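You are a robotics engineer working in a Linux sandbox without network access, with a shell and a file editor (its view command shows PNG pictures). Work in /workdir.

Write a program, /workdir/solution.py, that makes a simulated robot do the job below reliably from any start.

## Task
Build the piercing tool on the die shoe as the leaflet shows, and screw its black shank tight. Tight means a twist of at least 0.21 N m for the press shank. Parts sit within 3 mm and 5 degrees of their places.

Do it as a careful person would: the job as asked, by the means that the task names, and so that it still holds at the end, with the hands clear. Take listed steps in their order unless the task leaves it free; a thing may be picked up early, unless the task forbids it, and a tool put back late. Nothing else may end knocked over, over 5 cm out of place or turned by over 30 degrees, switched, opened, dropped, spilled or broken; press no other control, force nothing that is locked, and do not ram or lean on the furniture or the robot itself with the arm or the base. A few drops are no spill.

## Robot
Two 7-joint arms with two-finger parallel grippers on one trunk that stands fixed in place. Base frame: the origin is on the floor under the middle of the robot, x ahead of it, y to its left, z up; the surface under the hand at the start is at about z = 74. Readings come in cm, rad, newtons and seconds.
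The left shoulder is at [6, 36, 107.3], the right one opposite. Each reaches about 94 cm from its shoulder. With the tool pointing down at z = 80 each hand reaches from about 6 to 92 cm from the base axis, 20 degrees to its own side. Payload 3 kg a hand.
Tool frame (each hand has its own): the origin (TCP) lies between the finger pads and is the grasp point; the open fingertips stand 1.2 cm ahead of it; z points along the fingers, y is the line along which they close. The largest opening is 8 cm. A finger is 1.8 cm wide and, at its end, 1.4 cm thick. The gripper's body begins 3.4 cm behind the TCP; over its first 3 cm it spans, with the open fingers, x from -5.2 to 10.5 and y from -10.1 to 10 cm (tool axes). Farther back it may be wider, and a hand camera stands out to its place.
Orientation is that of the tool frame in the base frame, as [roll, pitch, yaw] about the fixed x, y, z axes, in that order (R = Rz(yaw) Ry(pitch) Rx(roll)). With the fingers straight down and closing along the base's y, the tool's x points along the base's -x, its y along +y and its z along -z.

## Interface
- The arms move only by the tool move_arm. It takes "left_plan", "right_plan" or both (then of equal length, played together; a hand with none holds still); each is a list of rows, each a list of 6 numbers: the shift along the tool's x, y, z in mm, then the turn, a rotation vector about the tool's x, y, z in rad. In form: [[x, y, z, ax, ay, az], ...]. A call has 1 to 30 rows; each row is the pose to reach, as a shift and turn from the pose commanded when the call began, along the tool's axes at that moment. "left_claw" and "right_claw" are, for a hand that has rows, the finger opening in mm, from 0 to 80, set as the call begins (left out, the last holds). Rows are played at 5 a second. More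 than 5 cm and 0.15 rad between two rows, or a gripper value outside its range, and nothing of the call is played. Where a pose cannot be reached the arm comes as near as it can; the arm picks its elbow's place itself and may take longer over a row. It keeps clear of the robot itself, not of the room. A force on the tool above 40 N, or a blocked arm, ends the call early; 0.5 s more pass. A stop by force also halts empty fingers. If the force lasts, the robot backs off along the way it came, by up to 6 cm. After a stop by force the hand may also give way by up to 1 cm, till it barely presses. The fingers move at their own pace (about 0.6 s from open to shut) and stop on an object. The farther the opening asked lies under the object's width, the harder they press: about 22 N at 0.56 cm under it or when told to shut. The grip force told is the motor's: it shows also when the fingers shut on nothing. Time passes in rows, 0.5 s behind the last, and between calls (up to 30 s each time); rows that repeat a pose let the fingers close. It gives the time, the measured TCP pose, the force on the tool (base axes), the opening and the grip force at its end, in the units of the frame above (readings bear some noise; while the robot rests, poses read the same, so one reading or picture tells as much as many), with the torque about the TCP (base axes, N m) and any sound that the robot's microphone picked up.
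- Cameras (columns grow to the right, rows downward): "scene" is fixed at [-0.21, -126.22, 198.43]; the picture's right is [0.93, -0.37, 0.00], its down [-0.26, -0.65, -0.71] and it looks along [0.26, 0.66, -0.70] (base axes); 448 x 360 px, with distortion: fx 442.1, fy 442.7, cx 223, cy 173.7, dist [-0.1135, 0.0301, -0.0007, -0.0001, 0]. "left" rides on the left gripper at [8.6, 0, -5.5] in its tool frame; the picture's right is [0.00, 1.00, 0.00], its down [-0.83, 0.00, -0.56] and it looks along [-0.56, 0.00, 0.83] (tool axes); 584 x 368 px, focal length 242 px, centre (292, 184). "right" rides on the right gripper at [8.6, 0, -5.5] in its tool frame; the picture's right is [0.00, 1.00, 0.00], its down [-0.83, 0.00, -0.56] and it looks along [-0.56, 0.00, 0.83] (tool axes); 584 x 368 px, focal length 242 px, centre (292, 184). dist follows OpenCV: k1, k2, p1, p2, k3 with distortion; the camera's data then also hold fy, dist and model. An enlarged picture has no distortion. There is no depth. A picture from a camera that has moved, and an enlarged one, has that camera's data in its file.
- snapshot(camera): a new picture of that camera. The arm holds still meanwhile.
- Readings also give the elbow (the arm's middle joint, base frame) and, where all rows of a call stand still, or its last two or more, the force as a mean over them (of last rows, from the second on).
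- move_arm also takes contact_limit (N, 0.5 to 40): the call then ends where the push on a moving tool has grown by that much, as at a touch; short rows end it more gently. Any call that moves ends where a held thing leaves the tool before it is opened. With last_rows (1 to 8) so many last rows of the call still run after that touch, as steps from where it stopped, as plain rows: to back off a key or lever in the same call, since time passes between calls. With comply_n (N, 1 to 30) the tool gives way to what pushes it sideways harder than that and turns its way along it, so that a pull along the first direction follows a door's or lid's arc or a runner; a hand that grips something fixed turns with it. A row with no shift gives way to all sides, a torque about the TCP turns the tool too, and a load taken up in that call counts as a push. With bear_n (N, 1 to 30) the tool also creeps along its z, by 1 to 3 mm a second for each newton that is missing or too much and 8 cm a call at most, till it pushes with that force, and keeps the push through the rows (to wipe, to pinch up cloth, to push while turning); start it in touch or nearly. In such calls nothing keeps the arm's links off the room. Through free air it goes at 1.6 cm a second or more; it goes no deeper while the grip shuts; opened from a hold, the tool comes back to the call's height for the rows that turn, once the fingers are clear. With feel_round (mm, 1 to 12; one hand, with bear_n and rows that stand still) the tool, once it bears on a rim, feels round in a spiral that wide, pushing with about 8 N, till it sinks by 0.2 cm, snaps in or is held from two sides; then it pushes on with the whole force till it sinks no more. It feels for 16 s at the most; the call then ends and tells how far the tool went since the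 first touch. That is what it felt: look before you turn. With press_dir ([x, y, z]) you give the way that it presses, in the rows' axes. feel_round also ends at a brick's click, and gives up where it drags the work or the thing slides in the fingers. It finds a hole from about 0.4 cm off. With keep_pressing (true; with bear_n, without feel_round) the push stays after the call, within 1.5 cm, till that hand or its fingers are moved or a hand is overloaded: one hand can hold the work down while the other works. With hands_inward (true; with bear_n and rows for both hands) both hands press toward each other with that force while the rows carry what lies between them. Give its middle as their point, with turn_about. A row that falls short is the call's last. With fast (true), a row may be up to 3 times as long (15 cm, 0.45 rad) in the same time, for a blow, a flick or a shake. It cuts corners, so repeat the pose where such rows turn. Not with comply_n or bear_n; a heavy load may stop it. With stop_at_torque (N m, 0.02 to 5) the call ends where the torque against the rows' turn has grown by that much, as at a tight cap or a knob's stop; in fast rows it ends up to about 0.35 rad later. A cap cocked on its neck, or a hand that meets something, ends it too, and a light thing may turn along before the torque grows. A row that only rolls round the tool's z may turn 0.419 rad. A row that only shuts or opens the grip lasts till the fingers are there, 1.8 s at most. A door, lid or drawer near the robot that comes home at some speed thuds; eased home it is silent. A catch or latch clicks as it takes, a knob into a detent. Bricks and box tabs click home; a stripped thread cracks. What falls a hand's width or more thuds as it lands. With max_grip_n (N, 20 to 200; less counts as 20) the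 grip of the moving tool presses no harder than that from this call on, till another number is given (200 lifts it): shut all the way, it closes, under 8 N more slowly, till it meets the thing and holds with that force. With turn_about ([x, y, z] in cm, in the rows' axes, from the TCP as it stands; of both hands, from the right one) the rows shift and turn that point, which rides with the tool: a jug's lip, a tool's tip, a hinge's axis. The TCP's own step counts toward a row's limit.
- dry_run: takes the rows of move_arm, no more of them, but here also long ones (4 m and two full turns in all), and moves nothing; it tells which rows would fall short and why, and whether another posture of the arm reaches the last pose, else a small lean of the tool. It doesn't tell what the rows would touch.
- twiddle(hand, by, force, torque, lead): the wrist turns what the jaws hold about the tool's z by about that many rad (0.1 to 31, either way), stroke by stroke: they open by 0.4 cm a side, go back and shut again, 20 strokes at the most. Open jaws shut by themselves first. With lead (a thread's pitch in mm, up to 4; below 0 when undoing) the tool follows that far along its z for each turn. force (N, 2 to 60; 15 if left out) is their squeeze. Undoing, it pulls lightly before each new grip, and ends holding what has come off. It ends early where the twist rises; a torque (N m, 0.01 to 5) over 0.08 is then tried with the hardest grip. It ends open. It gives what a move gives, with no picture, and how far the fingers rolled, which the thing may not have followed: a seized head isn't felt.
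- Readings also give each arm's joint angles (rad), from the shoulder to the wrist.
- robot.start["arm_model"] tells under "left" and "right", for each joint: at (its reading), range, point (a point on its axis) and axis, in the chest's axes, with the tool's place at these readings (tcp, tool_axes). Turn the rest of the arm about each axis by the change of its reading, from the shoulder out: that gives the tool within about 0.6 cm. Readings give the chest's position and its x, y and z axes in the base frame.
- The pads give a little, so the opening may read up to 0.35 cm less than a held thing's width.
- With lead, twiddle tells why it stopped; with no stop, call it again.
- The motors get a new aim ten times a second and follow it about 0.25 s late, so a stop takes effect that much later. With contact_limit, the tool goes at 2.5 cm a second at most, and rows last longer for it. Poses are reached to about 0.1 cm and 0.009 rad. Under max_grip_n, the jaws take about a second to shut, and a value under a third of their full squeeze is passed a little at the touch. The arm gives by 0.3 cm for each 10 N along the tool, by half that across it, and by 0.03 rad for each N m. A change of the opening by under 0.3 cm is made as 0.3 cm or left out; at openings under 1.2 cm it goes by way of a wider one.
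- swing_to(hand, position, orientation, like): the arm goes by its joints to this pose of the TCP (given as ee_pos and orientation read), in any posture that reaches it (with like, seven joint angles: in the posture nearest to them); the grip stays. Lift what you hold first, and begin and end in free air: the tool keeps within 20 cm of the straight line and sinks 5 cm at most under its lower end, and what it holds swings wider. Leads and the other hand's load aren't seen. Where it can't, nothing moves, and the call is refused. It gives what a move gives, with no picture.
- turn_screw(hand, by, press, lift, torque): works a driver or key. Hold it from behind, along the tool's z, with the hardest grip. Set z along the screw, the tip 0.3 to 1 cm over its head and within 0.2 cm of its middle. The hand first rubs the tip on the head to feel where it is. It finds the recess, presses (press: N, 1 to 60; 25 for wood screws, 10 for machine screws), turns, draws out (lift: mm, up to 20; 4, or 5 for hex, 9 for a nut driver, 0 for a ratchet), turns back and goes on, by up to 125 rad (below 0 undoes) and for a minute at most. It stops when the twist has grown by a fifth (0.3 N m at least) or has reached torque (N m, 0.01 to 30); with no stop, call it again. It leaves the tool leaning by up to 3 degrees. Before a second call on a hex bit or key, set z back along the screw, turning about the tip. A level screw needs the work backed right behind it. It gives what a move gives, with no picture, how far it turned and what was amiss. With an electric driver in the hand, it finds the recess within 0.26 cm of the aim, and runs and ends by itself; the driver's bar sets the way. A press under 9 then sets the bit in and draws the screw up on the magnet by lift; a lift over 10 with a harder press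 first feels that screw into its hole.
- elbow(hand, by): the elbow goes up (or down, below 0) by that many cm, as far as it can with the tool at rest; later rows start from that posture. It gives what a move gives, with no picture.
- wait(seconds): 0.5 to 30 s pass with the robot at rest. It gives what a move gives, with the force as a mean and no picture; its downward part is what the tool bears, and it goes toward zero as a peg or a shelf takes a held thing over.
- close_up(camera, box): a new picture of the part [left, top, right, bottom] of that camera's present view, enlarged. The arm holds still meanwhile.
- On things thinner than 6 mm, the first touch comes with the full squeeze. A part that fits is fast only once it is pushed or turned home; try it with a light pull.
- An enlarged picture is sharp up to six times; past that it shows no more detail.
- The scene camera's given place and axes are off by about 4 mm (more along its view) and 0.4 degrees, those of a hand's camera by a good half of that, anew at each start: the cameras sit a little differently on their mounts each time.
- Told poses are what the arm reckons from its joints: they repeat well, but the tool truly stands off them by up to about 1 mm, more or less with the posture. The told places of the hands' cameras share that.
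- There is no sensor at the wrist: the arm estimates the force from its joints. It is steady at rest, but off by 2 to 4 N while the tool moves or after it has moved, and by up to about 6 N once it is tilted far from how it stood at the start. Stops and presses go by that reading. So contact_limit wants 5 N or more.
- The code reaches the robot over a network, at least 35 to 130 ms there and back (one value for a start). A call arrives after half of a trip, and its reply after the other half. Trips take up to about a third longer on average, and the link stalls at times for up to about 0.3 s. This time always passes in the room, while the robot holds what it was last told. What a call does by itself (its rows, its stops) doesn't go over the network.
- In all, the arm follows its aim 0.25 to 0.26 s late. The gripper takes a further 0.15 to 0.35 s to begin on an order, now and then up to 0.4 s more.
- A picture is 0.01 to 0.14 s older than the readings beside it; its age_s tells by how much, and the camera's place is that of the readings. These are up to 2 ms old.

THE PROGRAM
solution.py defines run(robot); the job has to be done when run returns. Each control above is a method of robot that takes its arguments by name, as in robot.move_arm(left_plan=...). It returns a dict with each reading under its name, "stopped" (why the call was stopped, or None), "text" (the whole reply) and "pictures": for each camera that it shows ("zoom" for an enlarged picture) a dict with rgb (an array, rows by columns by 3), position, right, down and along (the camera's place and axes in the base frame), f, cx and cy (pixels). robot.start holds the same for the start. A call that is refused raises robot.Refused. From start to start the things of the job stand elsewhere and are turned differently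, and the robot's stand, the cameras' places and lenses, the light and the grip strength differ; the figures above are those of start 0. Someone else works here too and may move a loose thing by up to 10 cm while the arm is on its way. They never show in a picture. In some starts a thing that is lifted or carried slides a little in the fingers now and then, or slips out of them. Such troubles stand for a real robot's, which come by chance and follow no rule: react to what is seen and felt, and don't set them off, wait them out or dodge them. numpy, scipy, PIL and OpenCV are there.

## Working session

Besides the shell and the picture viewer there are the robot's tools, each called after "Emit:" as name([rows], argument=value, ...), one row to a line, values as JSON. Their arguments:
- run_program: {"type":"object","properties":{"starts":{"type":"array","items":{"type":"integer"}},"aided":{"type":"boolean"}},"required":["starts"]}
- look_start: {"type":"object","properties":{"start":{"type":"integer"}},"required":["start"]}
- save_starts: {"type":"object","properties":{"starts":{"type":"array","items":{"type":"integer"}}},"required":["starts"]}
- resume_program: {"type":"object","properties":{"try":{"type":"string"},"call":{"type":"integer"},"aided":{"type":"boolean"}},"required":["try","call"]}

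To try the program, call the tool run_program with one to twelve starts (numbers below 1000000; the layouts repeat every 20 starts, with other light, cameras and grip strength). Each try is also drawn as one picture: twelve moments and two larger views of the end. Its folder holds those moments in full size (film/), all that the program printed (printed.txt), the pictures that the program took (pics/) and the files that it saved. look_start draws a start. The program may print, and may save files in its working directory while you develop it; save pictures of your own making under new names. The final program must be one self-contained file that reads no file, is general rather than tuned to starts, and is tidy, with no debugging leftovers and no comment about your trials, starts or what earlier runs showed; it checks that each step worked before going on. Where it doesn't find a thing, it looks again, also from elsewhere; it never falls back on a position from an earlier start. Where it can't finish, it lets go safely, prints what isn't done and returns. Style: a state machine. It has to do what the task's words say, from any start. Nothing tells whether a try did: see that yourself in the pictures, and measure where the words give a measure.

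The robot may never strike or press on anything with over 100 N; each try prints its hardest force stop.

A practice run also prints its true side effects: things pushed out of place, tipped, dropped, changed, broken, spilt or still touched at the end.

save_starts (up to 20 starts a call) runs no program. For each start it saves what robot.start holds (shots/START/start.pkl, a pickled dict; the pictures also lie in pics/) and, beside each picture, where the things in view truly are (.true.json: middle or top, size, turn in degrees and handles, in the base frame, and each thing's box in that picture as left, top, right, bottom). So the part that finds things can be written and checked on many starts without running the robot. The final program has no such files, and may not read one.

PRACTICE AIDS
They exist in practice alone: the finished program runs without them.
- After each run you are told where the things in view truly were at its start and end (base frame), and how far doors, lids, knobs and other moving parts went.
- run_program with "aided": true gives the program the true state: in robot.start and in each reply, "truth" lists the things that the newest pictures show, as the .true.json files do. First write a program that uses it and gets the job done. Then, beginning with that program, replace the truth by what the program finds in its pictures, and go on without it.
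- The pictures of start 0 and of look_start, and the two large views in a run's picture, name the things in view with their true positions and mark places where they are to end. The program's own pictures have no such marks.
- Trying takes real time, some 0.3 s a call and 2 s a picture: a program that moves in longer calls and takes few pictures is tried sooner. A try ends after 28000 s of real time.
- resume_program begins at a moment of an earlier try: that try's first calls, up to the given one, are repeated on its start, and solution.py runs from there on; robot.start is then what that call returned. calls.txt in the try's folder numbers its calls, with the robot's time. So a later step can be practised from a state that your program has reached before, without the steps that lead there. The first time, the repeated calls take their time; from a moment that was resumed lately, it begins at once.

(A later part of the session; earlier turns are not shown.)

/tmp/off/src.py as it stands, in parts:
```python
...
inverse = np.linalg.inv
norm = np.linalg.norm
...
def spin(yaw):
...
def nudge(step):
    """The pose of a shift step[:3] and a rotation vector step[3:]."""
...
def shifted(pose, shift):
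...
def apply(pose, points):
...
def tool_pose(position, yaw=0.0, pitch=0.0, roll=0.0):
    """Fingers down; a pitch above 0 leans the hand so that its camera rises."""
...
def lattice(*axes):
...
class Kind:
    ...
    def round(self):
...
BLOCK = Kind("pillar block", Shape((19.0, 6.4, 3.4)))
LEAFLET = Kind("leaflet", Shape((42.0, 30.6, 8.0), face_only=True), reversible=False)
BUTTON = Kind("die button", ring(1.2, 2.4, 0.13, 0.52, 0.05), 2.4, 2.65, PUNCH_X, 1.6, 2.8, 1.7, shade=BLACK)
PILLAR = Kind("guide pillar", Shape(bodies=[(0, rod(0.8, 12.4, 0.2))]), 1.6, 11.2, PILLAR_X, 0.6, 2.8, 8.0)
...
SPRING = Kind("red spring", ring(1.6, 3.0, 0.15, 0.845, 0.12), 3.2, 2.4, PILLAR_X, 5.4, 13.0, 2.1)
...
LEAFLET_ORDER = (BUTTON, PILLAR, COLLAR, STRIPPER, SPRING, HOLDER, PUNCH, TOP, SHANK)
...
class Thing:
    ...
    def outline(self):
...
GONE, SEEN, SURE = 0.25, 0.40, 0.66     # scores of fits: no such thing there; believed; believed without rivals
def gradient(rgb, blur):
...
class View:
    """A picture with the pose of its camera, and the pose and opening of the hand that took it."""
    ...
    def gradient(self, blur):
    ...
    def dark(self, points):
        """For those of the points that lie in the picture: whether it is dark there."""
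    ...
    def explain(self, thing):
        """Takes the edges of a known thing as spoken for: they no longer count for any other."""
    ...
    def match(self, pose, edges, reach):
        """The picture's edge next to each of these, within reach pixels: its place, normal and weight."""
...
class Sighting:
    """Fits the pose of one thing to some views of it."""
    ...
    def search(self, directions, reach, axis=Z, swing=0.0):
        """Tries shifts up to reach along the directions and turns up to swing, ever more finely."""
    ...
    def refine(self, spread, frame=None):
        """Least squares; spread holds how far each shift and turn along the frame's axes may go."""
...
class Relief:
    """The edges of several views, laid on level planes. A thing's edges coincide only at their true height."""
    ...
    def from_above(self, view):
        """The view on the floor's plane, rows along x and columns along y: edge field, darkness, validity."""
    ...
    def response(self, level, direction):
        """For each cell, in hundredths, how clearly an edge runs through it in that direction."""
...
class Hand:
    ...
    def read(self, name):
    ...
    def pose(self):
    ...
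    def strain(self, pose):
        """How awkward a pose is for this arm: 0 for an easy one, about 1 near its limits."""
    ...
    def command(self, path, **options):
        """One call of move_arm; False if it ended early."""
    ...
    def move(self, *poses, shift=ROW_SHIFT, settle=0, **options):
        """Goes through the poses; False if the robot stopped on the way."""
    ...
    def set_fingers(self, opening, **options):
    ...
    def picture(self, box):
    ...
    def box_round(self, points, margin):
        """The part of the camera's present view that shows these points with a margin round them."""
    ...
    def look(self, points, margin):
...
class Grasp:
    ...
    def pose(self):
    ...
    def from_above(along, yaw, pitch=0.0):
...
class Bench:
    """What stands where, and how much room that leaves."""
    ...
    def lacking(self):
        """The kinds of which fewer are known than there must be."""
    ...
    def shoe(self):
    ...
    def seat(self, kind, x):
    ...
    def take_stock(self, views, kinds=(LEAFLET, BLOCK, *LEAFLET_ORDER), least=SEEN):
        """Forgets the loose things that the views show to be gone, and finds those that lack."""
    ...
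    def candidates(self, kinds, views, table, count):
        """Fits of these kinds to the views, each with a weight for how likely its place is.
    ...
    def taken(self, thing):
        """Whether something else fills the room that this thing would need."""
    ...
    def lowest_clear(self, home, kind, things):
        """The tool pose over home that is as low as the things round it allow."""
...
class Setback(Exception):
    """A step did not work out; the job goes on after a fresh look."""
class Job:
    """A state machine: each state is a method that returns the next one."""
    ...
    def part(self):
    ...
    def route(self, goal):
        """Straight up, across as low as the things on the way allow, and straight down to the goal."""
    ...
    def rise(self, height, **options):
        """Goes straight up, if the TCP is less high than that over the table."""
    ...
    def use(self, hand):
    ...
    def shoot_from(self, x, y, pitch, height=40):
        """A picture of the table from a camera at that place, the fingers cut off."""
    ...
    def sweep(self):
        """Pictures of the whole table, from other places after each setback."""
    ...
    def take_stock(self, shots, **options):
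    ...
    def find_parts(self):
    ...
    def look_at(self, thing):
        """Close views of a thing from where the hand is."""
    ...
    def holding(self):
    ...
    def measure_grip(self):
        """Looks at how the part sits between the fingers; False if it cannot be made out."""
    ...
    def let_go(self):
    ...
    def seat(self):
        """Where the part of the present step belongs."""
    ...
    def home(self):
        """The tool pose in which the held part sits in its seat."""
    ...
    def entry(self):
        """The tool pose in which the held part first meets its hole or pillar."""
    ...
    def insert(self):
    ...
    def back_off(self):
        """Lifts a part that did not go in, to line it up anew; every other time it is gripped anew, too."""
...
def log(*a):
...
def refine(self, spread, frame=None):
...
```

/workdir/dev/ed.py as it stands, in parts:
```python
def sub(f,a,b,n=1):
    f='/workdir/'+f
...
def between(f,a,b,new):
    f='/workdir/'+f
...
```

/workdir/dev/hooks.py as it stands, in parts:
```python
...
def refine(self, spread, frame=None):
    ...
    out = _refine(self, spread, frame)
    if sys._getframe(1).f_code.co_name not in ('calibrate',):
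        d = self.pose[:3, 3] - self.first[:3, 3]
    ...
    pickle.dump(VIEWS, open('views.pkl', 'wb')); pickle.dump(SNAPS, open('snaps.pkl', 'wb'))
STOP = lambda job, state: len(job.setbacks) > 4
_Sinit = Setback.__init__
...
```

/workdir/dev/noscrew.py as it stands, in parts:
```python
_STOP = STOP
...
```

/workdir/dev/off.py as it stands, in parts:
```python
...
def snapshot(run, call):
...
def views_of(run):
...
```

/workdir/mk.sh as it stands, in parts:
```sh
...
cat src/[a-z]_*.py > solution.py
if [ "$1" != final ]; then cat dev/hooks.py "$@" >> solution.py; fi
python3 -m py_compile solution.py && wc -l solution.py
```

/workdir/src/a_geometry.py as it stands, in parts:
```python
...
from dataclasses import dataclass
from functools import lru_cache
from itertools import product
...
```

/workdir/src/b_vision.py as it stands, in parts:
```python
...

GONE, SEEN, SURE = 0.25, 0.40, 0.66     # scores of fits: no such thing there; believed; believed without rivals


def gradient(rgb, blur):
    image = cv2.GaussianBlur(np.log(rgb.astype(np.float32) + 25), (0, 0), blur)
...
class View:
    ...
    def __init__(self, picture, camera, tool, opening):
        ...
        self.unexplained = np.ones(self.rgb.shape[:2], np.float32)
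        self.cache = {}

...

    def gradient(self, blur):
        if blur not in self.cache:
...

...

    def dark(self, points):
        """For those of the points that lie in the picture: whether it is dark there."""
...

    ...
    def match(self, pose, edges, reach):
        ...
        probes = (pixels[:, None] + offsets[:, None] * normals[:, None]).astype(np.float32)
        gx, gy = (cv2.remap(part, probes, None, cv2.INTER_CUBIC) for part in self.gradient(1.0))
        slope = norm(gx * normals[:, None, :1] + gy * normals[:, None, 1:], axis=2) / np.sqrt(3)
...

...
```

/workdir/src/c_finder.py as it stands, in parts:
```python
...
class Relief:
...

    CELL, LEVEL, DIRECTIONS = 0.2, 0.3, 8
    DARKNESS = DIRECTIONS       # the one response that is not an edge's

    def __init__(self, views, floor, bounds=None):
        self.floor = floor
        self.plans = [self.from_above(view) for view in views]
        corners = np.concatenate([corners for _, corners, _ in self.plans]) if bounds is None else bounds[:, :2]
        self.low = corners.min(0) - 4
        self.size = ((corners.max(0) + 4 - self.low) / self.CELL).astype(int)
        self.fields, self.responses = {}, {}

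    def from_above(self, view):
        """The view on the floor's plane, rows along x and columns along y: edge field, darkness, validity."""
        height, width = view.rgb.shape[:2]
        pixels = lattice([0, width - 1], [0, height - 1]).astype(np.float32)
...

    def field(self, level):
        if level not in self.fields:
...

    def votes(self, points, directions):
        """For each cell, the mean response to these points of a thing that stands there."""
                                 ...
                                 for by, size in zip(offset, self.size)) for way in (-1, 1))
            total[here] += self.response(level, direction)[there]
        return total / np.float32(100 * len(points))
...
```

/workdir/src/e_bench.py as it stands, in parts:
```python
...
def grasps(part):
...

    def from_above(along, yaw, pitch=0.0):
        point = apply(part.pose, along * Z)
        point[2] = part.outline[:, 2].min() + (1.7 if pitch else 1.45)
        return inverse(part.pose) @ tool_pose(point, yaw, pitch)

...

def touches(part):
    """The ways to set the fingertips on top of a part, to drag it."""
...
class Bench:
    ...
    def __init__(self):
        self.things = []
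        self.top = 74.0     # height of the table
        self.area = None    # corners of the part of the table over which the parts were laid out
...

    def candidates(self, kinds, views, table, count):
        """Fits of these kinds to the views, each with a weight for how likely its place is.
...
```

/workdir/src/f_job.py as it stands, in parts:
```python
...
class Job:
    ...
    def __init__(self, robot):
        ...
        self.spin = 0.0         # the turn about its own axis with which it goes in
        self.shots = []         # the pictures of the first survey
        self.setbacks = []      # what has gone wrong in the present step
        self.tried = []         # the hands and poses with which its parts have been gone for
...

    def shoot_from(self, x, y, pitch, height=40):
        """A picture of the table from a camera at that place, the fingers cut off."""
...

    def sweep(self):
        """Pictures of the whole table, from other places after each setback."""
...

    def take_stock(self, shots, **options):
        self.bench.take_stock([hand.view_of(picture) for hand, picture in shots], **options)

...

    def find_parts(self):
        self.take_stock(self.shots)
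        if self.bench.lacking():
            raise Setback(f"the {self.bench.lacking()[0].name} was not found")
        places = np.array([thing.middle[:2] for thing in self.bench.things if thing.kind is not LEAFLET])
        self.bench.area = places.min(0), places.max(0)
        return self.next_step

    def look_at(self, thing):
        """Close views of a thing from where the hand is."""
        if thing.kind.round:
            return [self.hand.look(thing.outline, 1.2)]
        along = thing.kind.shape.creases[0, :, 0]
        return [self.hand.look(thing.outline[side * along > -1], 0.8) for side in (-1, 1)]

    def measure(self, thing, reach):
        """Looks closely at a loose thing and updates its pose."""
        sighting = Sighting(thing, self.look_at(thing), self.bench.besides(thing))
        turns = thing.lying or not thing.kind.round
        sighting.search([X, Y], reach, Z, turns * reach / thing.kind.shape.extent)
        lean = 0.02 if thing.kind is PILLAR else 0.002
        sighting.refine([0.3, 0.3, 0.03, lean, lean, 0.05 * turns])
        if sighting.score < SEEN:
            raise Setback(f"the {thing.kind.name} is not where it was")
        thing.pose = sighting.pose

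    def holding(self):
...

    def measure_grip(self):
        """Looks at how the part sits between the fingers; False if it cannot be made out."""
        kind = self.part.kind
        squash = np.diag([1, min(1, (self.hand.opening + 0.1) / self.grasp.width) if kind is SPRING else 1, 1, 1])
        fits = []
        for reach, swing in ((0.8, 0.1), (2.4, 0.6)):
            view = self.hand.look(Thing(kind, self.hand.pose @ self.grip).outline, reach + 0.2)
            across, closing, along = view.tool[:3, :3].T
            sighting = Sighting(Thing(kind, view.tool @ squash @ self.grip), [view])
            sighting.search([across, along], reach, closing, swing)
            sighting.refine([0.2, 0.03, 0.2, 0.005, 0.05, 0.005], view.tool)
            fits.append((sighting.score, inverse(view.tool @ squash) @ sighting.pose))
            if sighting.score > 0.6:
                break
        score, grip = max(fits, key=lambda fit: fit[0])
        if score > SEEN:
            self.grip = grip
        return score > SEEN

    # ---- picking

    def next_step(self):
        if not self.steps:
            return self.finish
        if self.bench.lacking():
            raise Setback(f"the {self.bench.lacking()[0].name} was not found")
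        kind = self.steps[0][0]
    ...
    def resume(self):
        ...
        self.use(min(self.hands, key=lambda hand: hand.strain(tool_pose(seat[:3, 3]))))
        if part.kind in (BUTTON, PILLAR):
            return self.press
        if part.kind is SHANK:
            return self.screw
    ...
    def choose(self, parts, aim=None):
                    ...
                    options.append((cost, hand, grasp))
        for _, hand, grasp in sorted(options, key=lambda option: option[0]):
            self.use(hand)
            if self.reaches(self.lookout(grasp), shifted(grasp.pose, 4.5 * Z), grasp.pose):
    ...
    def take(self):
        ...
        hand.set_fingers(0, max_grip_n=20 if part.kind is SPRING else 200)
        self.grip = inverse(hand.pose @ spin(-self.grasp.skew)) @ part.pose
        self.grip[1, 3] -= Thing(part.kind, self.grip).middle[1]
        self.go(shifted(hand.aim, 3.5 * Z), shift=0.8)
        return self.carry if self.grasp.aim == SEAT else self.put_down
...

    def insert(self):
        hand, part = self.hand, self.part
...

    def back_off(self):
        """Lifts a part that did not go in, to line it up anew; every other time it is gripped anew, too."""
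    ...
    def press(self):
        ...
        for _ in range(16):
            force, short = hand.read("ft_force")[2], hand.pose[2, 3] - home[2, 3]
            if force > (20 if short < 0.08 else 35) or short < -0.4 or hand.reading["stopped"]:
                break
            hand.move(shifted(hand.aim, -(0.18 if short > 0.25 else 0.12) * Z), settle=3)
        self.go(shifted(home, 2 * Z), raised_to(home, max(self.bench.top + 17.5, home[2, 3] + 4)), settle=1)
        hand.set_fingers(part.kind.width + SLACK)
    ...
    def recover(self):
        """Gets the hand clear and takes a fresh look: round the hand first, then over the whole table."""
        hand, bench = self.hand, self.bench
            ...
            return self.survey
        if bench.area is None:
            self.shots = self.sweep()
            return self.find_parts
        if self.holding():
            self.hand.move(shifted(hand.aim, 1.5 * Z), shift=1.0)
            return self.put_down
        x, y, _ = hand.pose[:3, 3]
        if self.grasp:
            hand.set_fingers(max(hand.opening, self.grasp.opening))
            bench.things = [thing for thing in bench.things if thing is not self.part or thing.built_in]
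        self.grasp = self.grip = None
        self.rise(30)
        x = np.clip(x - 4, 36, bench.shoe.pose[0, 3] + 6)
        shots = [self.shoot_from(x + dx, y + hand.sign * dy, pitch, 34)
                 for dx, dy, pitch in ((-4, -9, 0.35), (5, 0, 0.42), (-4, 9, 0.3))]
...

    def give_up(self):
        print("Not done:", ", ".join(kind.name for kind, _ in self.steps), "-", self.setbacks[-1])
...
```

Emit:
resume_program(try="032_start32", call=106)

```text
start 32: the program ran to its end; ended at 199 s after 7 calls; force stops 0; side effects: none; picture: runs/034_start32/film.png
truly, at the start (base frame, cm): guide pillar middle [53.8, 16.9, 80.8], turned -92.0 degrees; die button middle [42.5, 18.3, 75.2], turned 73.0 degrees; bronze pillar collar middle [26.0, -18.0, 74.8], turned 173.0 degrees; red rubber spring middle [42.3, 2.3, 75.5], turned 162.0 degrees; piercing punch middle [60.2, 20.5, 77.1], turned -156.0 degrees; guide pillar middle [53.7, 12.1, 80.8], turned -92.0 degrees; die button middle [35.4, 2.7, 75.2], turned -93.0 degrees; bronze pillar collar middle [27.0, -1.2, 74.8], turned 10.0 degrees; red rubber spring middle [32.9, 13.9, 75.5], turned 60.0 degrees; piercing punch middle [49.2, 22.8, 77.1], turned -54.0 degrees; yellow stripper plate middle [40.6, -35.4, 74.5], turned -176.0 degrees; punch plate middle [56.7, -49.4, 76.6], turned 161.0 degrees; blue top plate middle [54.7, -14.7, 74.6], turned 75.0 degrees; press shank middle [27.1, -24.1, 75.4], turned -97.0 degrees; leaflet middle [74.5, -20.7, 87.3], turned -82.0 degrees; die shoe middle [42.0, -15.0, 75.4], turned -90.0 degrees
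truly, at the end (base frame, cm): guide pillar middle [53.8, 16.9, 80.8], turned -92.0 degrees; die button middle [42.1, -17.9, 77.4], turned 40.0 degrees; bronze pillar collar middle [26.0, -18.0, 74.8], turned 173.0 degrees; piercing punch middle [60.2, 20.5, 77.1], turned -156.0 degrees; guide pillar middle [53.7, 12.1, 80.8], turned -92.0 degrees; die button middle [42.0, -12.2, 76.8], turned 42.0 degrees; bronze pillar collar middle [27.0, -1.2, 74.8], turned 10.0 degrees; piercing punch middle [49.2, 22.8, 77.1], turned -54.0 degrees; yellow stripper plate middle [40.6, -35.4, 74.5], turned -176.0 degrees; punch plate middle [56.7, -49.4, 76.6], turned 161.0 degrees; blue top plate middle [54.7, -14.7, 74.6], turned 75.0 degrees; press shank middle [27.1, -24.1, 75.4], turned -97.0 degrees; die shoe middle [42.0, -15.0, 75.4], turned -90.0 degrees; leaflet middle [74.5, -20.7, 87.3], turned -82.0 degrees; pillar block middle [53.6, 9.7, 75.7], turned -92.0 degrees
```

```bash
cd /workdir && cat runs/034_start32/log.txt | cut -c1-420
```

```text
STATE _insert die button seat #106 real 0 cpu 0
entry [ 41.87 -17.56  79.59] end [ 41.87 -17.56  78.34]
    #107 184s  l {'contact_limit': 8} p[ 41.9  -17.58  79.32] a[-0.79  2.6   0.06] F[-0.4 -1.3  2.1] T[ 0.21  0.05 -0.02] o2.33 g38.0 el126 stopped in row 7 (left hand): contact
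    #108 194s  l {'bear_n': 24, 'feel_round': 2} p[ 42.36 -18.03  78.62] a[-0.8   3.   -0.36] F[-1.   0.1  2.4] T[ 0.09  0.05 -0.05] o2.33 g38.3 el125 the left tool went since the first touch: [0.38, -0.39, -0.6] stopped in row 2 (left hand): it sank and bears again, or is held from two sides; the commanded pose is now the measured one
  SEE measure_grip die button sc 0.45 n [164] at [ 42.83 -18.59  75.41] d [ 0.34 -0.34 -0.39] r [12.81 12.54 -0.05]
  SEE measure_grip die button sc 0.68 n [151] at [ 41.94 -17.72  76.21] d [-0.55  0.53  0.41] r [17.57 17.05 -0.14]
  GRIP [ 0.43 -0.04  2.42] was [-0.34 -0.02  2.81] turn [-0.11 24.48  0.04]
    #111 197s  l {'left_claw': 30.999999999999996} p[ 42.36 -18.03  78.62] a[-0.8   3.   -0.36] F[-0.6 -0.4  1.5] T[ 0.08  0.06 -0.03] o3.11 g0.1 el125
    #112 199s  l  p[ 42.41 -18.09  91.53] a[-0.8   3.   -0.36] F[ 0.3 -0.7  2.6] T[0.1  0.09 0.01] o3.11 g0.0 el131
  SEE height_over_seat die button sc 0.41 n [206] at [ 41.97 -17.67  77.13] d [-0.07  0.11  1.55] r [0.24 0.01 0.  ]
1.5470197262542484
```

```bash
cd /workdir && cp -r src src_ctx5 && python3 - <<'E'
import sys; sys.path.insert(0,'dev')
from ed import *
sub(A,"from functools import lru_cache","from functools import cached_property, lru_cache")
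between(B,"    def gradient(self, blur):","    def dark(","""    @cached_property
    def slopes(self):
        return gradient(self.rgb, 1.0)

    def edge_field(self, blur):
        if blur not in self.fields:
            slopes = gradient(self.rgb, blur)
            grain = np.percentile(np.hypot(*[part[::4, ::4] for part in slopes]).mean(2), 20)
            self.fields[blur] = edge_field(slopes, float(np.clip(3 * grain, 0.005, 0.02)))
        return self.fields[blur]

""")
sub(B,"self.cache = {}","self.fields = {}")
sub(B,"for part in self.gradient(1.0))","for part in self.slopes)")
between(C,"    CELL, LEVEL, DIRECTIONS","    def from_above",'''    CELL, LEVEL, DIRECTIONS = 0.2, 0.3, 8
    DARKNESS = DIRECTIONS       # the one response that is not an edge's
    RANGE = (14, -64), (100, 64)

    def __init__(self, views, floor, bounds=None):
        self.floor = floor
        self.plans = [self.from_above(view) for view in views]
        corners = np.concatenate([corners for _, corners, _ in self.plans]) if bounds is None else bounds[:, :2]
        corners = np.clip(corners, *self.RANGE)
        self.low = corners.min(0) - 4
        self.size = ((corners.max(0) + 4 - self.low) / self.CELL).astype(int)
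        self.levels = {}

''')
between(C,"    def field(self, level):","    def votes",'''    def responses(self, level):
        """For each direction and cell, in hundredths, how clearly an edge runs that way through it."""
        if level not in self.levels:
            total = np.zeros((*self.size, 4), np.float32)
            for eye, corners, layers in self.plans:
                stretch = (eye[2] - self.floor) / (eye[2] - self.floor - level * self.LEVEL)
                row, column = (eye[:2] + (self.low - eye[:2]) * stretch - corners.min(0)) * 2 / self.CELL
                total += cv2.warpAffine(layers, np.array([[2 * stretch, 0, column], [0, 2 * stretch, row]]),
                                        total.shape[1::-1], flags=cv2.INTER_LINEAR | cv2.WARP_INVERSE_MAP)
            field = total[..., :3] / np.maximum(total[..., 3:], 2)
            angles = 2 * np.pi * np.arange(self.DIRECTIONS) / self.DIRECTIONS
            mixes = np.r_[np.outer(np.cos(angles), X) - np.outer(np.sin(angles), Y), [Z]]
            self.levels[level] = np.tensordot(np.float32(100 * mixes), field, (1, 2)).astype(np.int8)
        return self.levels[level]

    def nearest_direction(self, angles):
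        return np.round(angles * self.DIRECTIONS / np.pi).astype(int) % self.DIRECTIONS

''')
sub(C,"self.response(level, direction)[there]","self.responses(level)[direction][there]")
E
python3 t3.py 032_start37
cat > t5.py <<'E'
# grip fits: truth = best of many starts; test the search from slid priors
import sys,re,time; sys.path.insert(0,'/workdir/dev')
from off import *
cases=[]
for run in ('032_start36','032_start32','032_start38','029_start0','031_start0','024_start23','025_start23'):
    try: vs=views_of(run); sn=pickle.load(open(rundir(run)+'/snaps.pkl','rb'))
    except Exception as e: continue
    for l in open(rundir(run)+'/log.txt'):
        m=re.match(r'STATE line_up .* #(\d+)',l)
        if m and int(m[1])+1 in vs and int(m[1]) in sn:
            try: job=snapshot(run,int(m[1])); v=view(run,int(m[1])+1,vs)
            except Exception as e: continue
            if job.grip is None: continue
            k=job.part.kind; sq=np.diag([1,min(1,(v.opening+.1)/k.width) if k is SPRING else 1,1,1])
            cases.append((run,int(m[1]),[n for n,x in vars(M).items() if x is k][0],dict(rgb=v.rgb,f=v.focal,cx=v.centre[0]+.5,cy=v.centre[1]+.5),v.camera,v.tool,v.opening,sq,job.grip))
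pickle.dump(cases,open('/workdir/grips.pkl','wb')); print(len(cases),[c[2] for c in cases])
E
python3 t5.py
```

```text
2.5970754623413086 270.804
35.285908699035645 893.608
[] shoe[42, -5] plat[30, -34] plat[50, -33] leaf[69, -17] plat[39, -35] bloc[56, 21] butt[37, -20] butt[29, -18] coll[27, 33] spri[30, 15] spri[28, 8] pill[56, 28] coll[37, 36] punc[37, 19] punc[32, 24] pill[56, 23] shan[34, -8]
26 ['BUTTON', 'BUTTON', 'PILLAR', 'PILLAR', 'COLLAR', 'COLLAR', 'STRIPPER', 'SPRING', 'SPRING', 'HOLDER', 'BUTTON', 'BUTTON', 'BUTTON', 'BUTTON', 'BUTTON', 'BUTTON', 'STRIPPER', 'SPRING', 'SPRING', 'SPRING', 'SPRING', 'HOLDER', 'PUNCH', 'PUNCH', 'TOP', 'SHANK']
```

```bash
cd /workdir && python3 - <<'E'
import sys; sys.path.insert(0,'dev')
from ed import *
sub(B,"""GONE, SEEN, SURE = 0.25, 0.40, 0.66     # scores of fits: no such thing there; believed; believed without rivals
""","""GONE, SEEN, SURE = 0.25, 0.40, 0.66     # scores of fits: no such thing there; believed; believed without rivals
TABLE = 74.0                            # about the height of the table
RANGE = (14, -64), (100, 64)            # corners of the part of it that is searched
""")
sub(B,"""    def dark(self, points):""",'''    @cached_property
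    def from_above(self):
        """The picture laid on the table in mm cells, rows along x: its corners; its edge field, darkness, validity."""
        height, width = self.rgb.shape[:2]
        pixels = lattice([0, width - 1], [0, height - 1]).astype(np.float32)
        rays = np.c_[(pixels - self.centre) / self.focal, np.ones(4)] @ self.camera[:3, :3].T
        points = self.eye[:2] + rays[:, :2] * (TABLE - self.eye[2]) / rays[:, 2:]
        low, high = np.clip([points.min(0), points.max(0)], *RANGE)
        warp = cv2.getPerspectiveTransform(pixels, 10 * (points - low)[:, ::-1].astype(np.float32))
        size = (10 * (high - low) + 2).astype(int)[::-1].tolist()
        image = cv2.warpPerspective(self.rgb, warp, size, borderMode=cv2.BORDER_REPLICATE)
        valid = cv2.warpPerspective(np.ones((height, width), np.float32), warp, size)
        darkness = np.clip(1.6 - 2.5 * image[..., 0] / np.float32(np.median(self.rgb[..., 0]) + 1), -1, 1)
        layers = np.dstack([edge_field(gradient(image, 1.4), 0.035), darkness, np.ones_like(valid)])
        return np.array([low, high]), layers * valid[..., None]

    def dark(self, points):''')
between(C,"    RANGE = (14","    def nearest_direction",'''
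    def __init__(self, views, floor, bounds=None):
        self.views, self.floor = views, floor
        corners = np.concatenate([view.from_above[0] for view in views]) if bounds is None else bounds[:, :2]
        self.low = corners.min(0) - 4
        self.size = ((corners.max(0) + 4 - self.low) / self.CELL).astype(int)
        self.levels = {}

    def responses(self, level):
        """For each direction and cell, in hundredths, how clearly an edge runs that way through it."""
        if level not in self.levels:
            total = np.zeros((*self.size, 4), np.float32)
            for view in self.views:
                eye, (corners, layers) = view.eye, view.from_above
                stretch = (eye[2] - TABLE) / (eye[2] - self.floor - level * self.LEVEL)
                row, column = 10 * (eye[:2] + (self.low - eye[:2]) * stretch - corners[0])
                step = 10 * self.CELL * stretch
                total += cv2.warpAffine(layers, np.array([[step, 0, column], [0, step, row]]), total.shape[1::-1],
                                        flags=cv2.INTER_LINEAR | cv2.WARP_INVERSE_MAP)
            field = total[..., :3] / np.maximum(total[..., 3:], 2)
            angles = 2 * np.pi * np.arange(self.DIRECTIONS) / self.DIRECTIONS
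            mixes = np.r_[np.outer(np.cos(angles), X) - np.outer(np.sin(angles), Y), [Z]]
            self.levels[level] = np.tensordot(np.float32(100 * mixes), field, (1, 2)).astype(np.int8)
        return self.levels[level]

''')
sub(E,"self.top = 74.0     # height of the table","self.top = TABLE    # height of the table")
E
python3 t3.py 032_start37
cat > t6.py <<'E'
import sys,re,time; sys.path.insert(0,'/workdir/dev')
from off import *
cases=pickle.load(open('/workdir/grips.pkl','rb'))
rng=np.random.default_rng(1)
def fit(kind,view,pose,reach,swing):
    across,closing,along=view.tool[:3,:3].T
    s=Sighting(Thing(kind,pose),[view]); s.search([across,along],reach,closing,swing); return s.refine([0.2,0.03,0.2,0.005,0.05,0.005],view.tool)
def old(kind,view,pose): return fit(kind,view,pose,.8,.1)
def new(kind,view,pose):
    s=fit(kind,view,pose,.8,.1)
    sight=Thing(kind,s.pose).middle-view.eye; sight/=norm(sight)
    fits=[s,fit(kind,view,pose,.15,.02)]+[fit(kind,view,shifted(s.pose,d*sight),.15,.02) for d in (-.6,-.3,.3,.6)]
    return max(fits,key=lambda s:s.score)
tot={}
for run,n,k,pic,cam,tool,op,sq,grip in cases:
    kind=vars(M)[k]; view=View(pic,cam,tool,op); prior=tool@sq@grip
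    ref=new(kind,view,prior); row=[]
    for f in (old,new):
        errs=[]; t0=time.time()
        for i in range(5):
            d=rng.uniform(-1,1,3)*(.5,.5,.08)*(i>0)
            s=f(kind,view,tool@nudge(np.array([d[0],0,d[1],0,d[2],0]))@sq@grip)
            errs.append(norm((s.pose-ref.pose)[:2,3]))
        tot.setdefault(f.__name__,[]).extend(errs); row.append(f"{max(errs):.2f} {(time.time()-t0)/5:.1f}s")
    print(run[:3],n,k,f"{ref.score:.2f}",(ref.pose-prior)[:3,3],*row)
for k,e in tot.items(): print(k,(np.array(e)>.1).mean())
E
python3 t6.py
```

```text
2.6747424602508545 265.688
30.513429641723633 364.772
[] shoe[42, -5] plat[30, -34] plat[50, -33] leaf[69, -17] plat[39, -35] bloc[56, 21] butt[37, -20] butt[29, -18] coll[27, 33] spri[30, 15] spri[28, 8] pill[56, 28] coll[37, 36] punc[37, 19] punc[32, 24] pill[56, 23] shan[34, -8]Traceback (most recent call last):
  File "/workdir/t6.py", line 17, in <module>
    ref=new(kind,view,prior); row=[]
  File "/workdir/t6.py", line 10, in new
    s=fit(kind,view,pose,.8,.1)
  File "/workdir/t6.py", line 7, in fit
    s=Sighting(Thing(kind,pose),[view]); s.search([across,along],reach,closing,swing); return s.refine([0.2,0.03,0.2,0.005,0.05,0.005],view.tool)
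                                                                                              ~~~~~~~~^^^^^^^^^^^^^^^^^^^^^^^^^^^^^^^^^^^^^^^^^^^
  File "/tmp/off/src.py", line 1641, in refine
    cv2.putText(im, f"{JOB.robot.n} {sys._getframe(1).f_code.co_name} {self.score:.2f}", (3, 18), 0, .6, (255, 255, 0), 2)
                       ^^^
NameError: name 'JOB' is not defined. Did you mean: 'Job'?
```

```bash
cd /workdir && echo "Sighting.refine = M._refine" >> dev/off.py && python3 t6.py
```

```text
032 72 BUTTON 0.85 [ 0.03  0.   -0.02] 0.01 0.0s 0.00 0.2s
032 104 BUTTON 0.84 [-0.   -0.01 -0.02] 0.01 0.0s 0.00 0.1s
032 137 PILLAR 0.72 [-0.09  0.01 -0.09] 0.01 0.0s 0.00 0.2s
032 175 PILLAR 0.71 [-0.01  0.   -0.02] 0.01 0.0s 0.00 0.2s
032 194 COLLAR 0.90 [ 0.01  0.   -0.03] 0.01 0.0s 0.00 0.2s
032 213 COLLAR 0.88 [ 0.01 -0.   -0.04] 0.01 0.0s 0.00 0.2s
032 235 STRIPPER 0.83 [ 0.01  0.02 -0.02] 0.00 0.1s 0.00 0.4s
032 255 SPRING 0.82 [ 0.16  0.   -0.12] 0.02 0.0s 0.02 0.2s
032 276 SPRING 0.82 [-0.01 -0.   -0.03] 0.01 0.0s 0.00 0.2s
032 299 HOLDER 0.79 [-0.   -0.02  0.  ] 0.00 0.1s 0.00 0.4s
032 72 BUTTON 0.89 [ 0.03 -0.05 -0.  ] 0.01 0.0s 0.01 0.1s
032 103 BUTTON 0.83 [-0.03 -0.03  0.02] 0.36 0.0s 0.01 0.1s
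032 74 BUTTON 0.84 [0.   0.   0.03] 0.01 0.0s 0.00 0.1s
032 150 BUTTON 0.84 [-0.01  0.01 -0.04] 0.01 0.0s 0.04 0.1s
032 173 BUTTON 0.87 [-0.   -0.   -0.01] 0.01 0.0s 0.00 0.1s
032 178 BUTTON 0.88 [-0.12  0.03  0.29] 0.02 0.0s 0.00 0.1s
031 373 STRIPPER 0.78 [-0.01  0.01 -0.01] 0.01 0.1s 0.01 0.4s
031 393 SPRING 0.80 [ 0.11 -0.01 -0.07] 0.01 0.0s 0.01 0.2s
031 398 SPRING 0.82 [-0.05  0.01  0.05] 0.00 0.0s 0.00 0.2s
031 417 SPRING 0.81 [ 0.06 -0.03 -0.04] 0.01 0.0s 0.00 0.2s
031 422 SPRING 0.83 [-0.06  0.01  0.04] 0.00 0.0s 0.00 0.2s
031 445 HOLDER 0.78 [-0.03  0.    0.02] 0.01 0.1s 0.00 0.4s
031 465 PUNCH 0.77 [-0.03  0.07  0.  ] 0.01 0.0s 0.00 0.1s
031 485 PUNCH 0.70 [ 0.05 -0.02 -0.16] 0.03 0.0s 0.02 0.1s
031 507 TOP 0.84 [-0.02 -0.01  0.01] 0.00 0.1s 0.00 0.3s
031 565 SHANK 0.80 [ 0.17  0.01 -0.03] 0.01 0.0s 0.00 0.2s
old 0.007692307692307693
new 0.0
```

```bash
cd /workdir && python3 - <<'E'
import sys; sys.path.insert(0,'dev')
from ed import *
# ---- vision
sub(B,"GONE, SEEN, SURE = 0.25, 0.40, 0.66     # scores of fits: no such thing there; believed; believed without rivals",
"""HINT, GONE, SEEN = 0.14, 0.25, 0.40     # scores of fits: worth a closer look; no longer there; where it was expected
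CLEAR, SURE = 0.50, 0.66                # a new find, in close views and in wide ones""")
# ---- bench
between(E,"    def take_stock(","    def candidates(",'''    def take_stock(self, views, kinds=(LEAFLET, BLOCK, *LEAFLET_ORDER), least=SURE):
        """Forgets the things that the views show to be gone, and adds those that lack and show well.

        Returns the doubtful finds, the likeliest first.
        """
        for thing in [thing for thing in self.things if thing.loose or thing.kind is BLOCK]:
            sighting = self.sight(thing, views)
            if sighting.well_shown and sighting.belief < GONE:
                self.things.remove(thing)
        for thing, view in product(self.things, views):
            view.explain(thing)
        table, doubts = Relief(views, self.top), []
        for small, count, last in ((False, 4, False), (False, 10, True), (True, 6, False), (True, 24, True)):
            wanted = [kind for kind in self.lacking() if kind in kinds and kind.round == small]
            found = [(prior * sighting.belief, prior, sighting)
                     for prior, sighting in self.candidates(wanted, views, table, count)]
            for belief, prior, sighting in sorted(found, key=lambda entry: -entry[0]):
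                thing = Thing(sighting.kind, sighting.pose)
                if belief < HINT or thing.kind not in self.lacking() or self.taken(thing):
                    continue
                belief = prior * sighting.belief
                if belief > (SURE if not last else least if thing.loose else SEEN):
                    self.things.append(thing)
                    for view in views:
                        view.explain(thing)
                elif last and thing.loose:
                    doubts.append((belief, thing))
        return [thing for _, thing in sorted(doubts, key=lambda doubt: -doubt[0])]

''')
sub(E,"""        point = apply(part.pose, along * Z)
        point[2] = part.outline[:, 2].min() + (1.7 if pitch else 1.45)
""","""        point = apply(part.pose, along * Z) + ((1.7 if pitch else 1.45) - kind.width / 2) * Z
""")
# ---- job
sub(F,"""        self.shots = []         # the pictures of the first survey
""","""        self.shots = []         # the latest wide pictures, each with its hand
        self.doubts = []        # the finds in them that want a closer look
        self.inspected = []     # the places that have had one since
""")
between(F,"    def shoot_from(","    def sweep(",'''    def shoot_from(self, x, y, pitch, height, target=None):
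        """A picture from a camera at that place: of the table, the fingers cut off, or of the target."""
        hand = self.hand
        leaning = tool_pose((0, 0, 0), 0, pitch)
        hand.move(shifted(leaning, (x, y, self.bench.top + height) - apply(leaning, hand.mount[:3, 3])), settle=2)
        return hand, hand.picture(hand.box_round(target.outline, 3.0) if target else (110, 20, 474, 250))

    def look_round(self, point, target=None):
        """Pictures from three sides of a point."""
        self.rise(26)
        x = np.clip(point[0] - 4, 36, self.bench.shoe.pose[0, 3] + 6)
        return [self.shoot_from(x + dx, point[1] + self.hand.sign * dy, pitch, 34, target)
                for dx, dy, pitch in ((-4, -9, 0.35), (5, 0, 0.42), (-4, 9, 0.3))]

''')
sub(F,"        self.bench.take_stock([hand.view_of","        return self.bench.take_stock([hand.view_of")
between(F,"    def find_parts(self):","    def look_at(",'''    def find_parts(self):
        self.doubts, self.inspected = self.take_stock(self.shots), []
        return self.inspect

    def inspect(self):
        """Looks closely at the likeliest place of a thing that still lacks."""
        bench = self.bench
        if not bench.lacking():
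            return self.next_step
        doubts = [thing for thing in self.doubts if thing.kind in bench.lacking() and not bench.taken(thing)
                  and all(norm(thing.middle - place) > 2.5 for place in self.inspected)]
        if not doubts or len(self.inspected) >= 4 + 2 * len(bench.lacking()) + len(self.setbacks):
            return self.search
        place = doubts[0].middle
        self.inspected.append(place)
        self.use(min(self.hands, key=lambda hand: hand.strain(tool_pose(place)) + (hand is not self.hand)))
        self.hand.set_fingers(8)
        self.take_stock(self.look_round(place, doubts[0]), least=CLEAR)
        return self.inspect

    def search(self):
        self.setbacks.append(f"the {self.bench.lacking()[0].name} was not found")
        self.shots = self.sweep()
        return self.find_parts

''')
between(F,"    def measure_grip(self):","    # ---- picking",'''    def measure_grip(self):
        """Looks at how the part sits between the fingers; False if it cannot be made out."""
        hand, kind = self.hand, self.part.kind
        squash = np.diag([1, min(1, (hand.opening + 0.1) / self.grasp.width) if kind is SPRING else 1, 1, 1])

        def fit(view, pose, reach, swing):
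            across, closing, along = view.tool[:3, :3].T
            sighting = Sighting(Thing(kind, pose), [view]).search([across, along], reach, closing, swing)
            return sighting.refine([0.2, 0.03, 0.2, 0.005, 0.05, 0.005], view.tool)

        fits = []
        for reach, swing in ((0.8, 0.1), (2.4, 0.6)):
            view = hand.look(Thing(kind, hand.pose @ self.grip).outline, reach + 0.2)
            rough = fit(view, view.tool @ squash @ self.grip, reach, swing).pose
            sight = (rough[:3, 3] - view.eye) / norm(rough[:3, 3] - view.eye)
            for depth in (0, -0.3, 0.3, -0.6, 0.6):
                sighting = fit(view, shifted(rough, depth * sight), 0.15, 0.02)
                fits.append((sighting.score, inverse(view.tool @ squash) @ sighting.pose))
            score, grip = max(fits, key=lambda entry: entry[0])
            if score > SURE:
                break
        if score > SEEN:
            self.grip = grip
        return score > SEEN

''')
sub(F,"""        if self.bench.lacking():
            raise Setback(f"the {self.bench.lacking()[0].name} was not found")
        kind = self.steps[0][0]
""","""        if self.bench.area is None:
            places = np.array([thing.middle[:2] for thing in self.bench.things if thing.kind is not LEAFLET])
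            self.bench.area = places.min(0), places.max(0)
        kind = self.steps[0][0]
""")
sub(F,"""        if part.kind in (BUTTON, PILLAR):
            return self.press
""","""        if self.engaged(part.pose):
            return self.press
""")
sub(F,"in sorted(options, key=lambda option: option[0]):\n            self.use(hand)","in sorted(options, key=lambda option: option[0])[:200]:\n            self.use(hand)")
sub(F,"""        self.grip = inverse(hand.pose @ spin(-self.grasp.skew)) @ part.pose
        self.grip[1, 3] -= Thing(part.kind, self.grip).middle[1]
""","""        self.grip = squared(part.kind, inverse(hand.pose @ spin(-self.grasp.skew)) @ part.pose)
""")
sub(E,'''def touches(part):''','''def squared(kind, grip):
    """A part's pose in the tool frame after the shutting fingers have centred it and turned it flat to them."""
    middle, axis = Thing(kind, grip).middle, grip[:3, 2]
    if abs(axis[1]) < 0.7:
        flat = axis * (1, 0, 1)
        grip = nudge(np.r_[0, 0, 0, np.cross(axis, flat / norm(flat))]) @ grip
    return shifted(grip, middle * (1, 0, 1) - Thing(kind, grip).middle)


def touches(part):''')
between(F,"    def insert(self):","    def back_off(",'''    def depth(self, pose):
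        """How far the part of the present step, in this pose, is in its hole or on its pillar."""
        kind = self.part.kind
        return self.seat()[2, 3] + kind.entry - kind.seat - pose[2, 3]

    def engaged(self, pose):
        """Whether a part with a tight fit stands straight and deep enough to be pressed home."""
        return pose[2, 2] > np.cos(0.08) and self.depth(pose) > {BUTTON: 0.42, PILLAR: 1.2}.get(self.part.kind, np.inf)

    def insert(self):
        hand, part = self.hand, self.part
        end = self.bench.lowest_clear(self.home(), part.kind, self.others)
        hand.move(end, shift=0.2 if part.kind is BUTTON else 0.35, contact_limit=8 if part.kind is BUTTON else 12)
        held = hand.pose @ self.grip
        if part.kind is BUTTON and self.depth(held) > 0.05 and not self.engaged(held):      # caught on its chamfer
            hand.command([hand.aim] * 2, bear_n=14, feel_round=2)
            self.measure_grip()
            held = hand.pose @ self.grip
        if not self.holding():
            raise Setback(f"the {part.kind.name} slipped out")
        tight, short = self.engaged(held), hand.pose[2, 3] - end[2, 3]
        if not tight and (short > 0.4 or part.kind is BUTTON):
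            return self.back_off
        part.pose = self.seat()
        self.let_go()
        return self.press if tight and held[2, 3] > part.pose[2, 3] + 0.1 else self.check

''')
sub(F,"""            force, short = hand.read("ft_force")[2], hand.pose[2, 3] - home[2, 3]
            if force > (20 if short < 0.08 else 35) or short < -0.4 or hand.reading["stopped"]:
                break
            hand.move(shifted(hand.aim, -(0.18 if short > 0.25 else 0.12) * Z), settle=3)
""","""            force, short = np.array(hand.read("ft_force")), hand.pose[2, 3] - home[2, 3]
            if norm(force) > (20 if short < 0.08 else 34) or short < -0.4 or hand.reading["stopped"]:
                break
            yielding = 0.012 * (force - np.clip(force, -3, 3))[:2]
            hand.move(shifted(hand.aim, np.r_[yielding, -0.18 if short > 0.25 and force[2] < 25 else -0.12]), settle=3)
""")
between(F,"        if bench.area is None:\n            self.shots = self.sweep()","    def give_up",'''        if self.holding():
            self.hand.move(shifted(hand.aim, 1.5 * Z), shift=1.0)
            return self.put_down
        if self.grasp:
            hand.set_fingers(max(hand.opening, self.grasp.opening))
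            bench.things = [thing for thing in bench.things if thing is not self.part or thing.built_in]
        self.grasp = self.grip = None
        self.shots = self.look_round(hand.pose[:3, 3])
        return self.find_parts

''')
sub(F,'"""Gets the hand clear and takes a fresh look: round the hand first, then over the whole table."""','"""Gets the hand clear and takes a fresh look round the place where it was."""')
sub('dev/hooks.py',"not in ('calibrate',):","not in ('calibrate', 'fit'):")
sub('dev/hooks.py',"STOP = lambda job, state: len(job.setbacks) > 4","""_ts = Bench.take_stock
def ts(self, *a, **k):
    before = list(self.things); d = _ts(self, *a, **k)
    nm = lambda t: f"{t.kind.name.split()[-1]}{'L' * bool(t.lying)}{t.middle.round(1).tolist()}".replace(' ', '')
    if before[1:]: log('  STOCK gone', *[nm(t) for t in before if t not in self.things], 'new', *[nm(t) for t in self.things if t not in before], 'doubts', *[nm(t) for t in d[:4]])
    return d
Bench.take_stock = ts
STOP = lambda job, state: len(job.setbacks) > 5""")
E
cat > dev/drops.py <<'E'

# practice only: lets go of some parts on their way, to exercise the recovery
_rng, _dropped, _travel = None, set(), Job.travel
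DROP_P = 0.5
def travel(self, goal):
    global _rng
    _rng = _rng or np.random.default_rng(int(abs(self.bench.area[0][1]) * 1000))
    if sys._getframe(1).f_code.co_name == 'carry' and len(self.steps) not in _dropped:
        _dropped.add(len(self.steps))
        if _rng.random() < DROP_P:
            hand = self.hand; path = hand.between(self.route(goal))
            k = int(np.clip(_rng.integers(2, 8) if _rng.random() < 0.8 else _rng.integers(2, max(3, len(path))), 1, min(29, len(path) - 2)))
            hand.command(path[:k]); hand.command(path[k:k + 2], **{f'{hand.side}_claw': 10 * self.grasp.width + 10})
            hand.set_fingers(0); log('  DROP', self.part.kind.name, hand.pose[:3, 3])
            raise Setback(f"the {self.part.kind.name} was dropped")
    _travel(self, goal)
Job.travel = travel
E
./mk.sh dev/noscrew.py dev/drops.py; python3 t3.py 032_start37
```

```text
1792 solution.py
2.4181947708129883 265.6
28.981009244918823 361.68
['guide pillar', 'piercing punch', 'press shank'] shoe[42, -5] plat[30, -34] plat[50, -33] leaf[69, -17] plat[39, -35] bloc[56, 21] butt[37, -20] butt[29, -18] coll[27, 33] spri[30, 15] spri[28, 8] pill[56, 28] coll[37, 36] punc[37, 19]
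```

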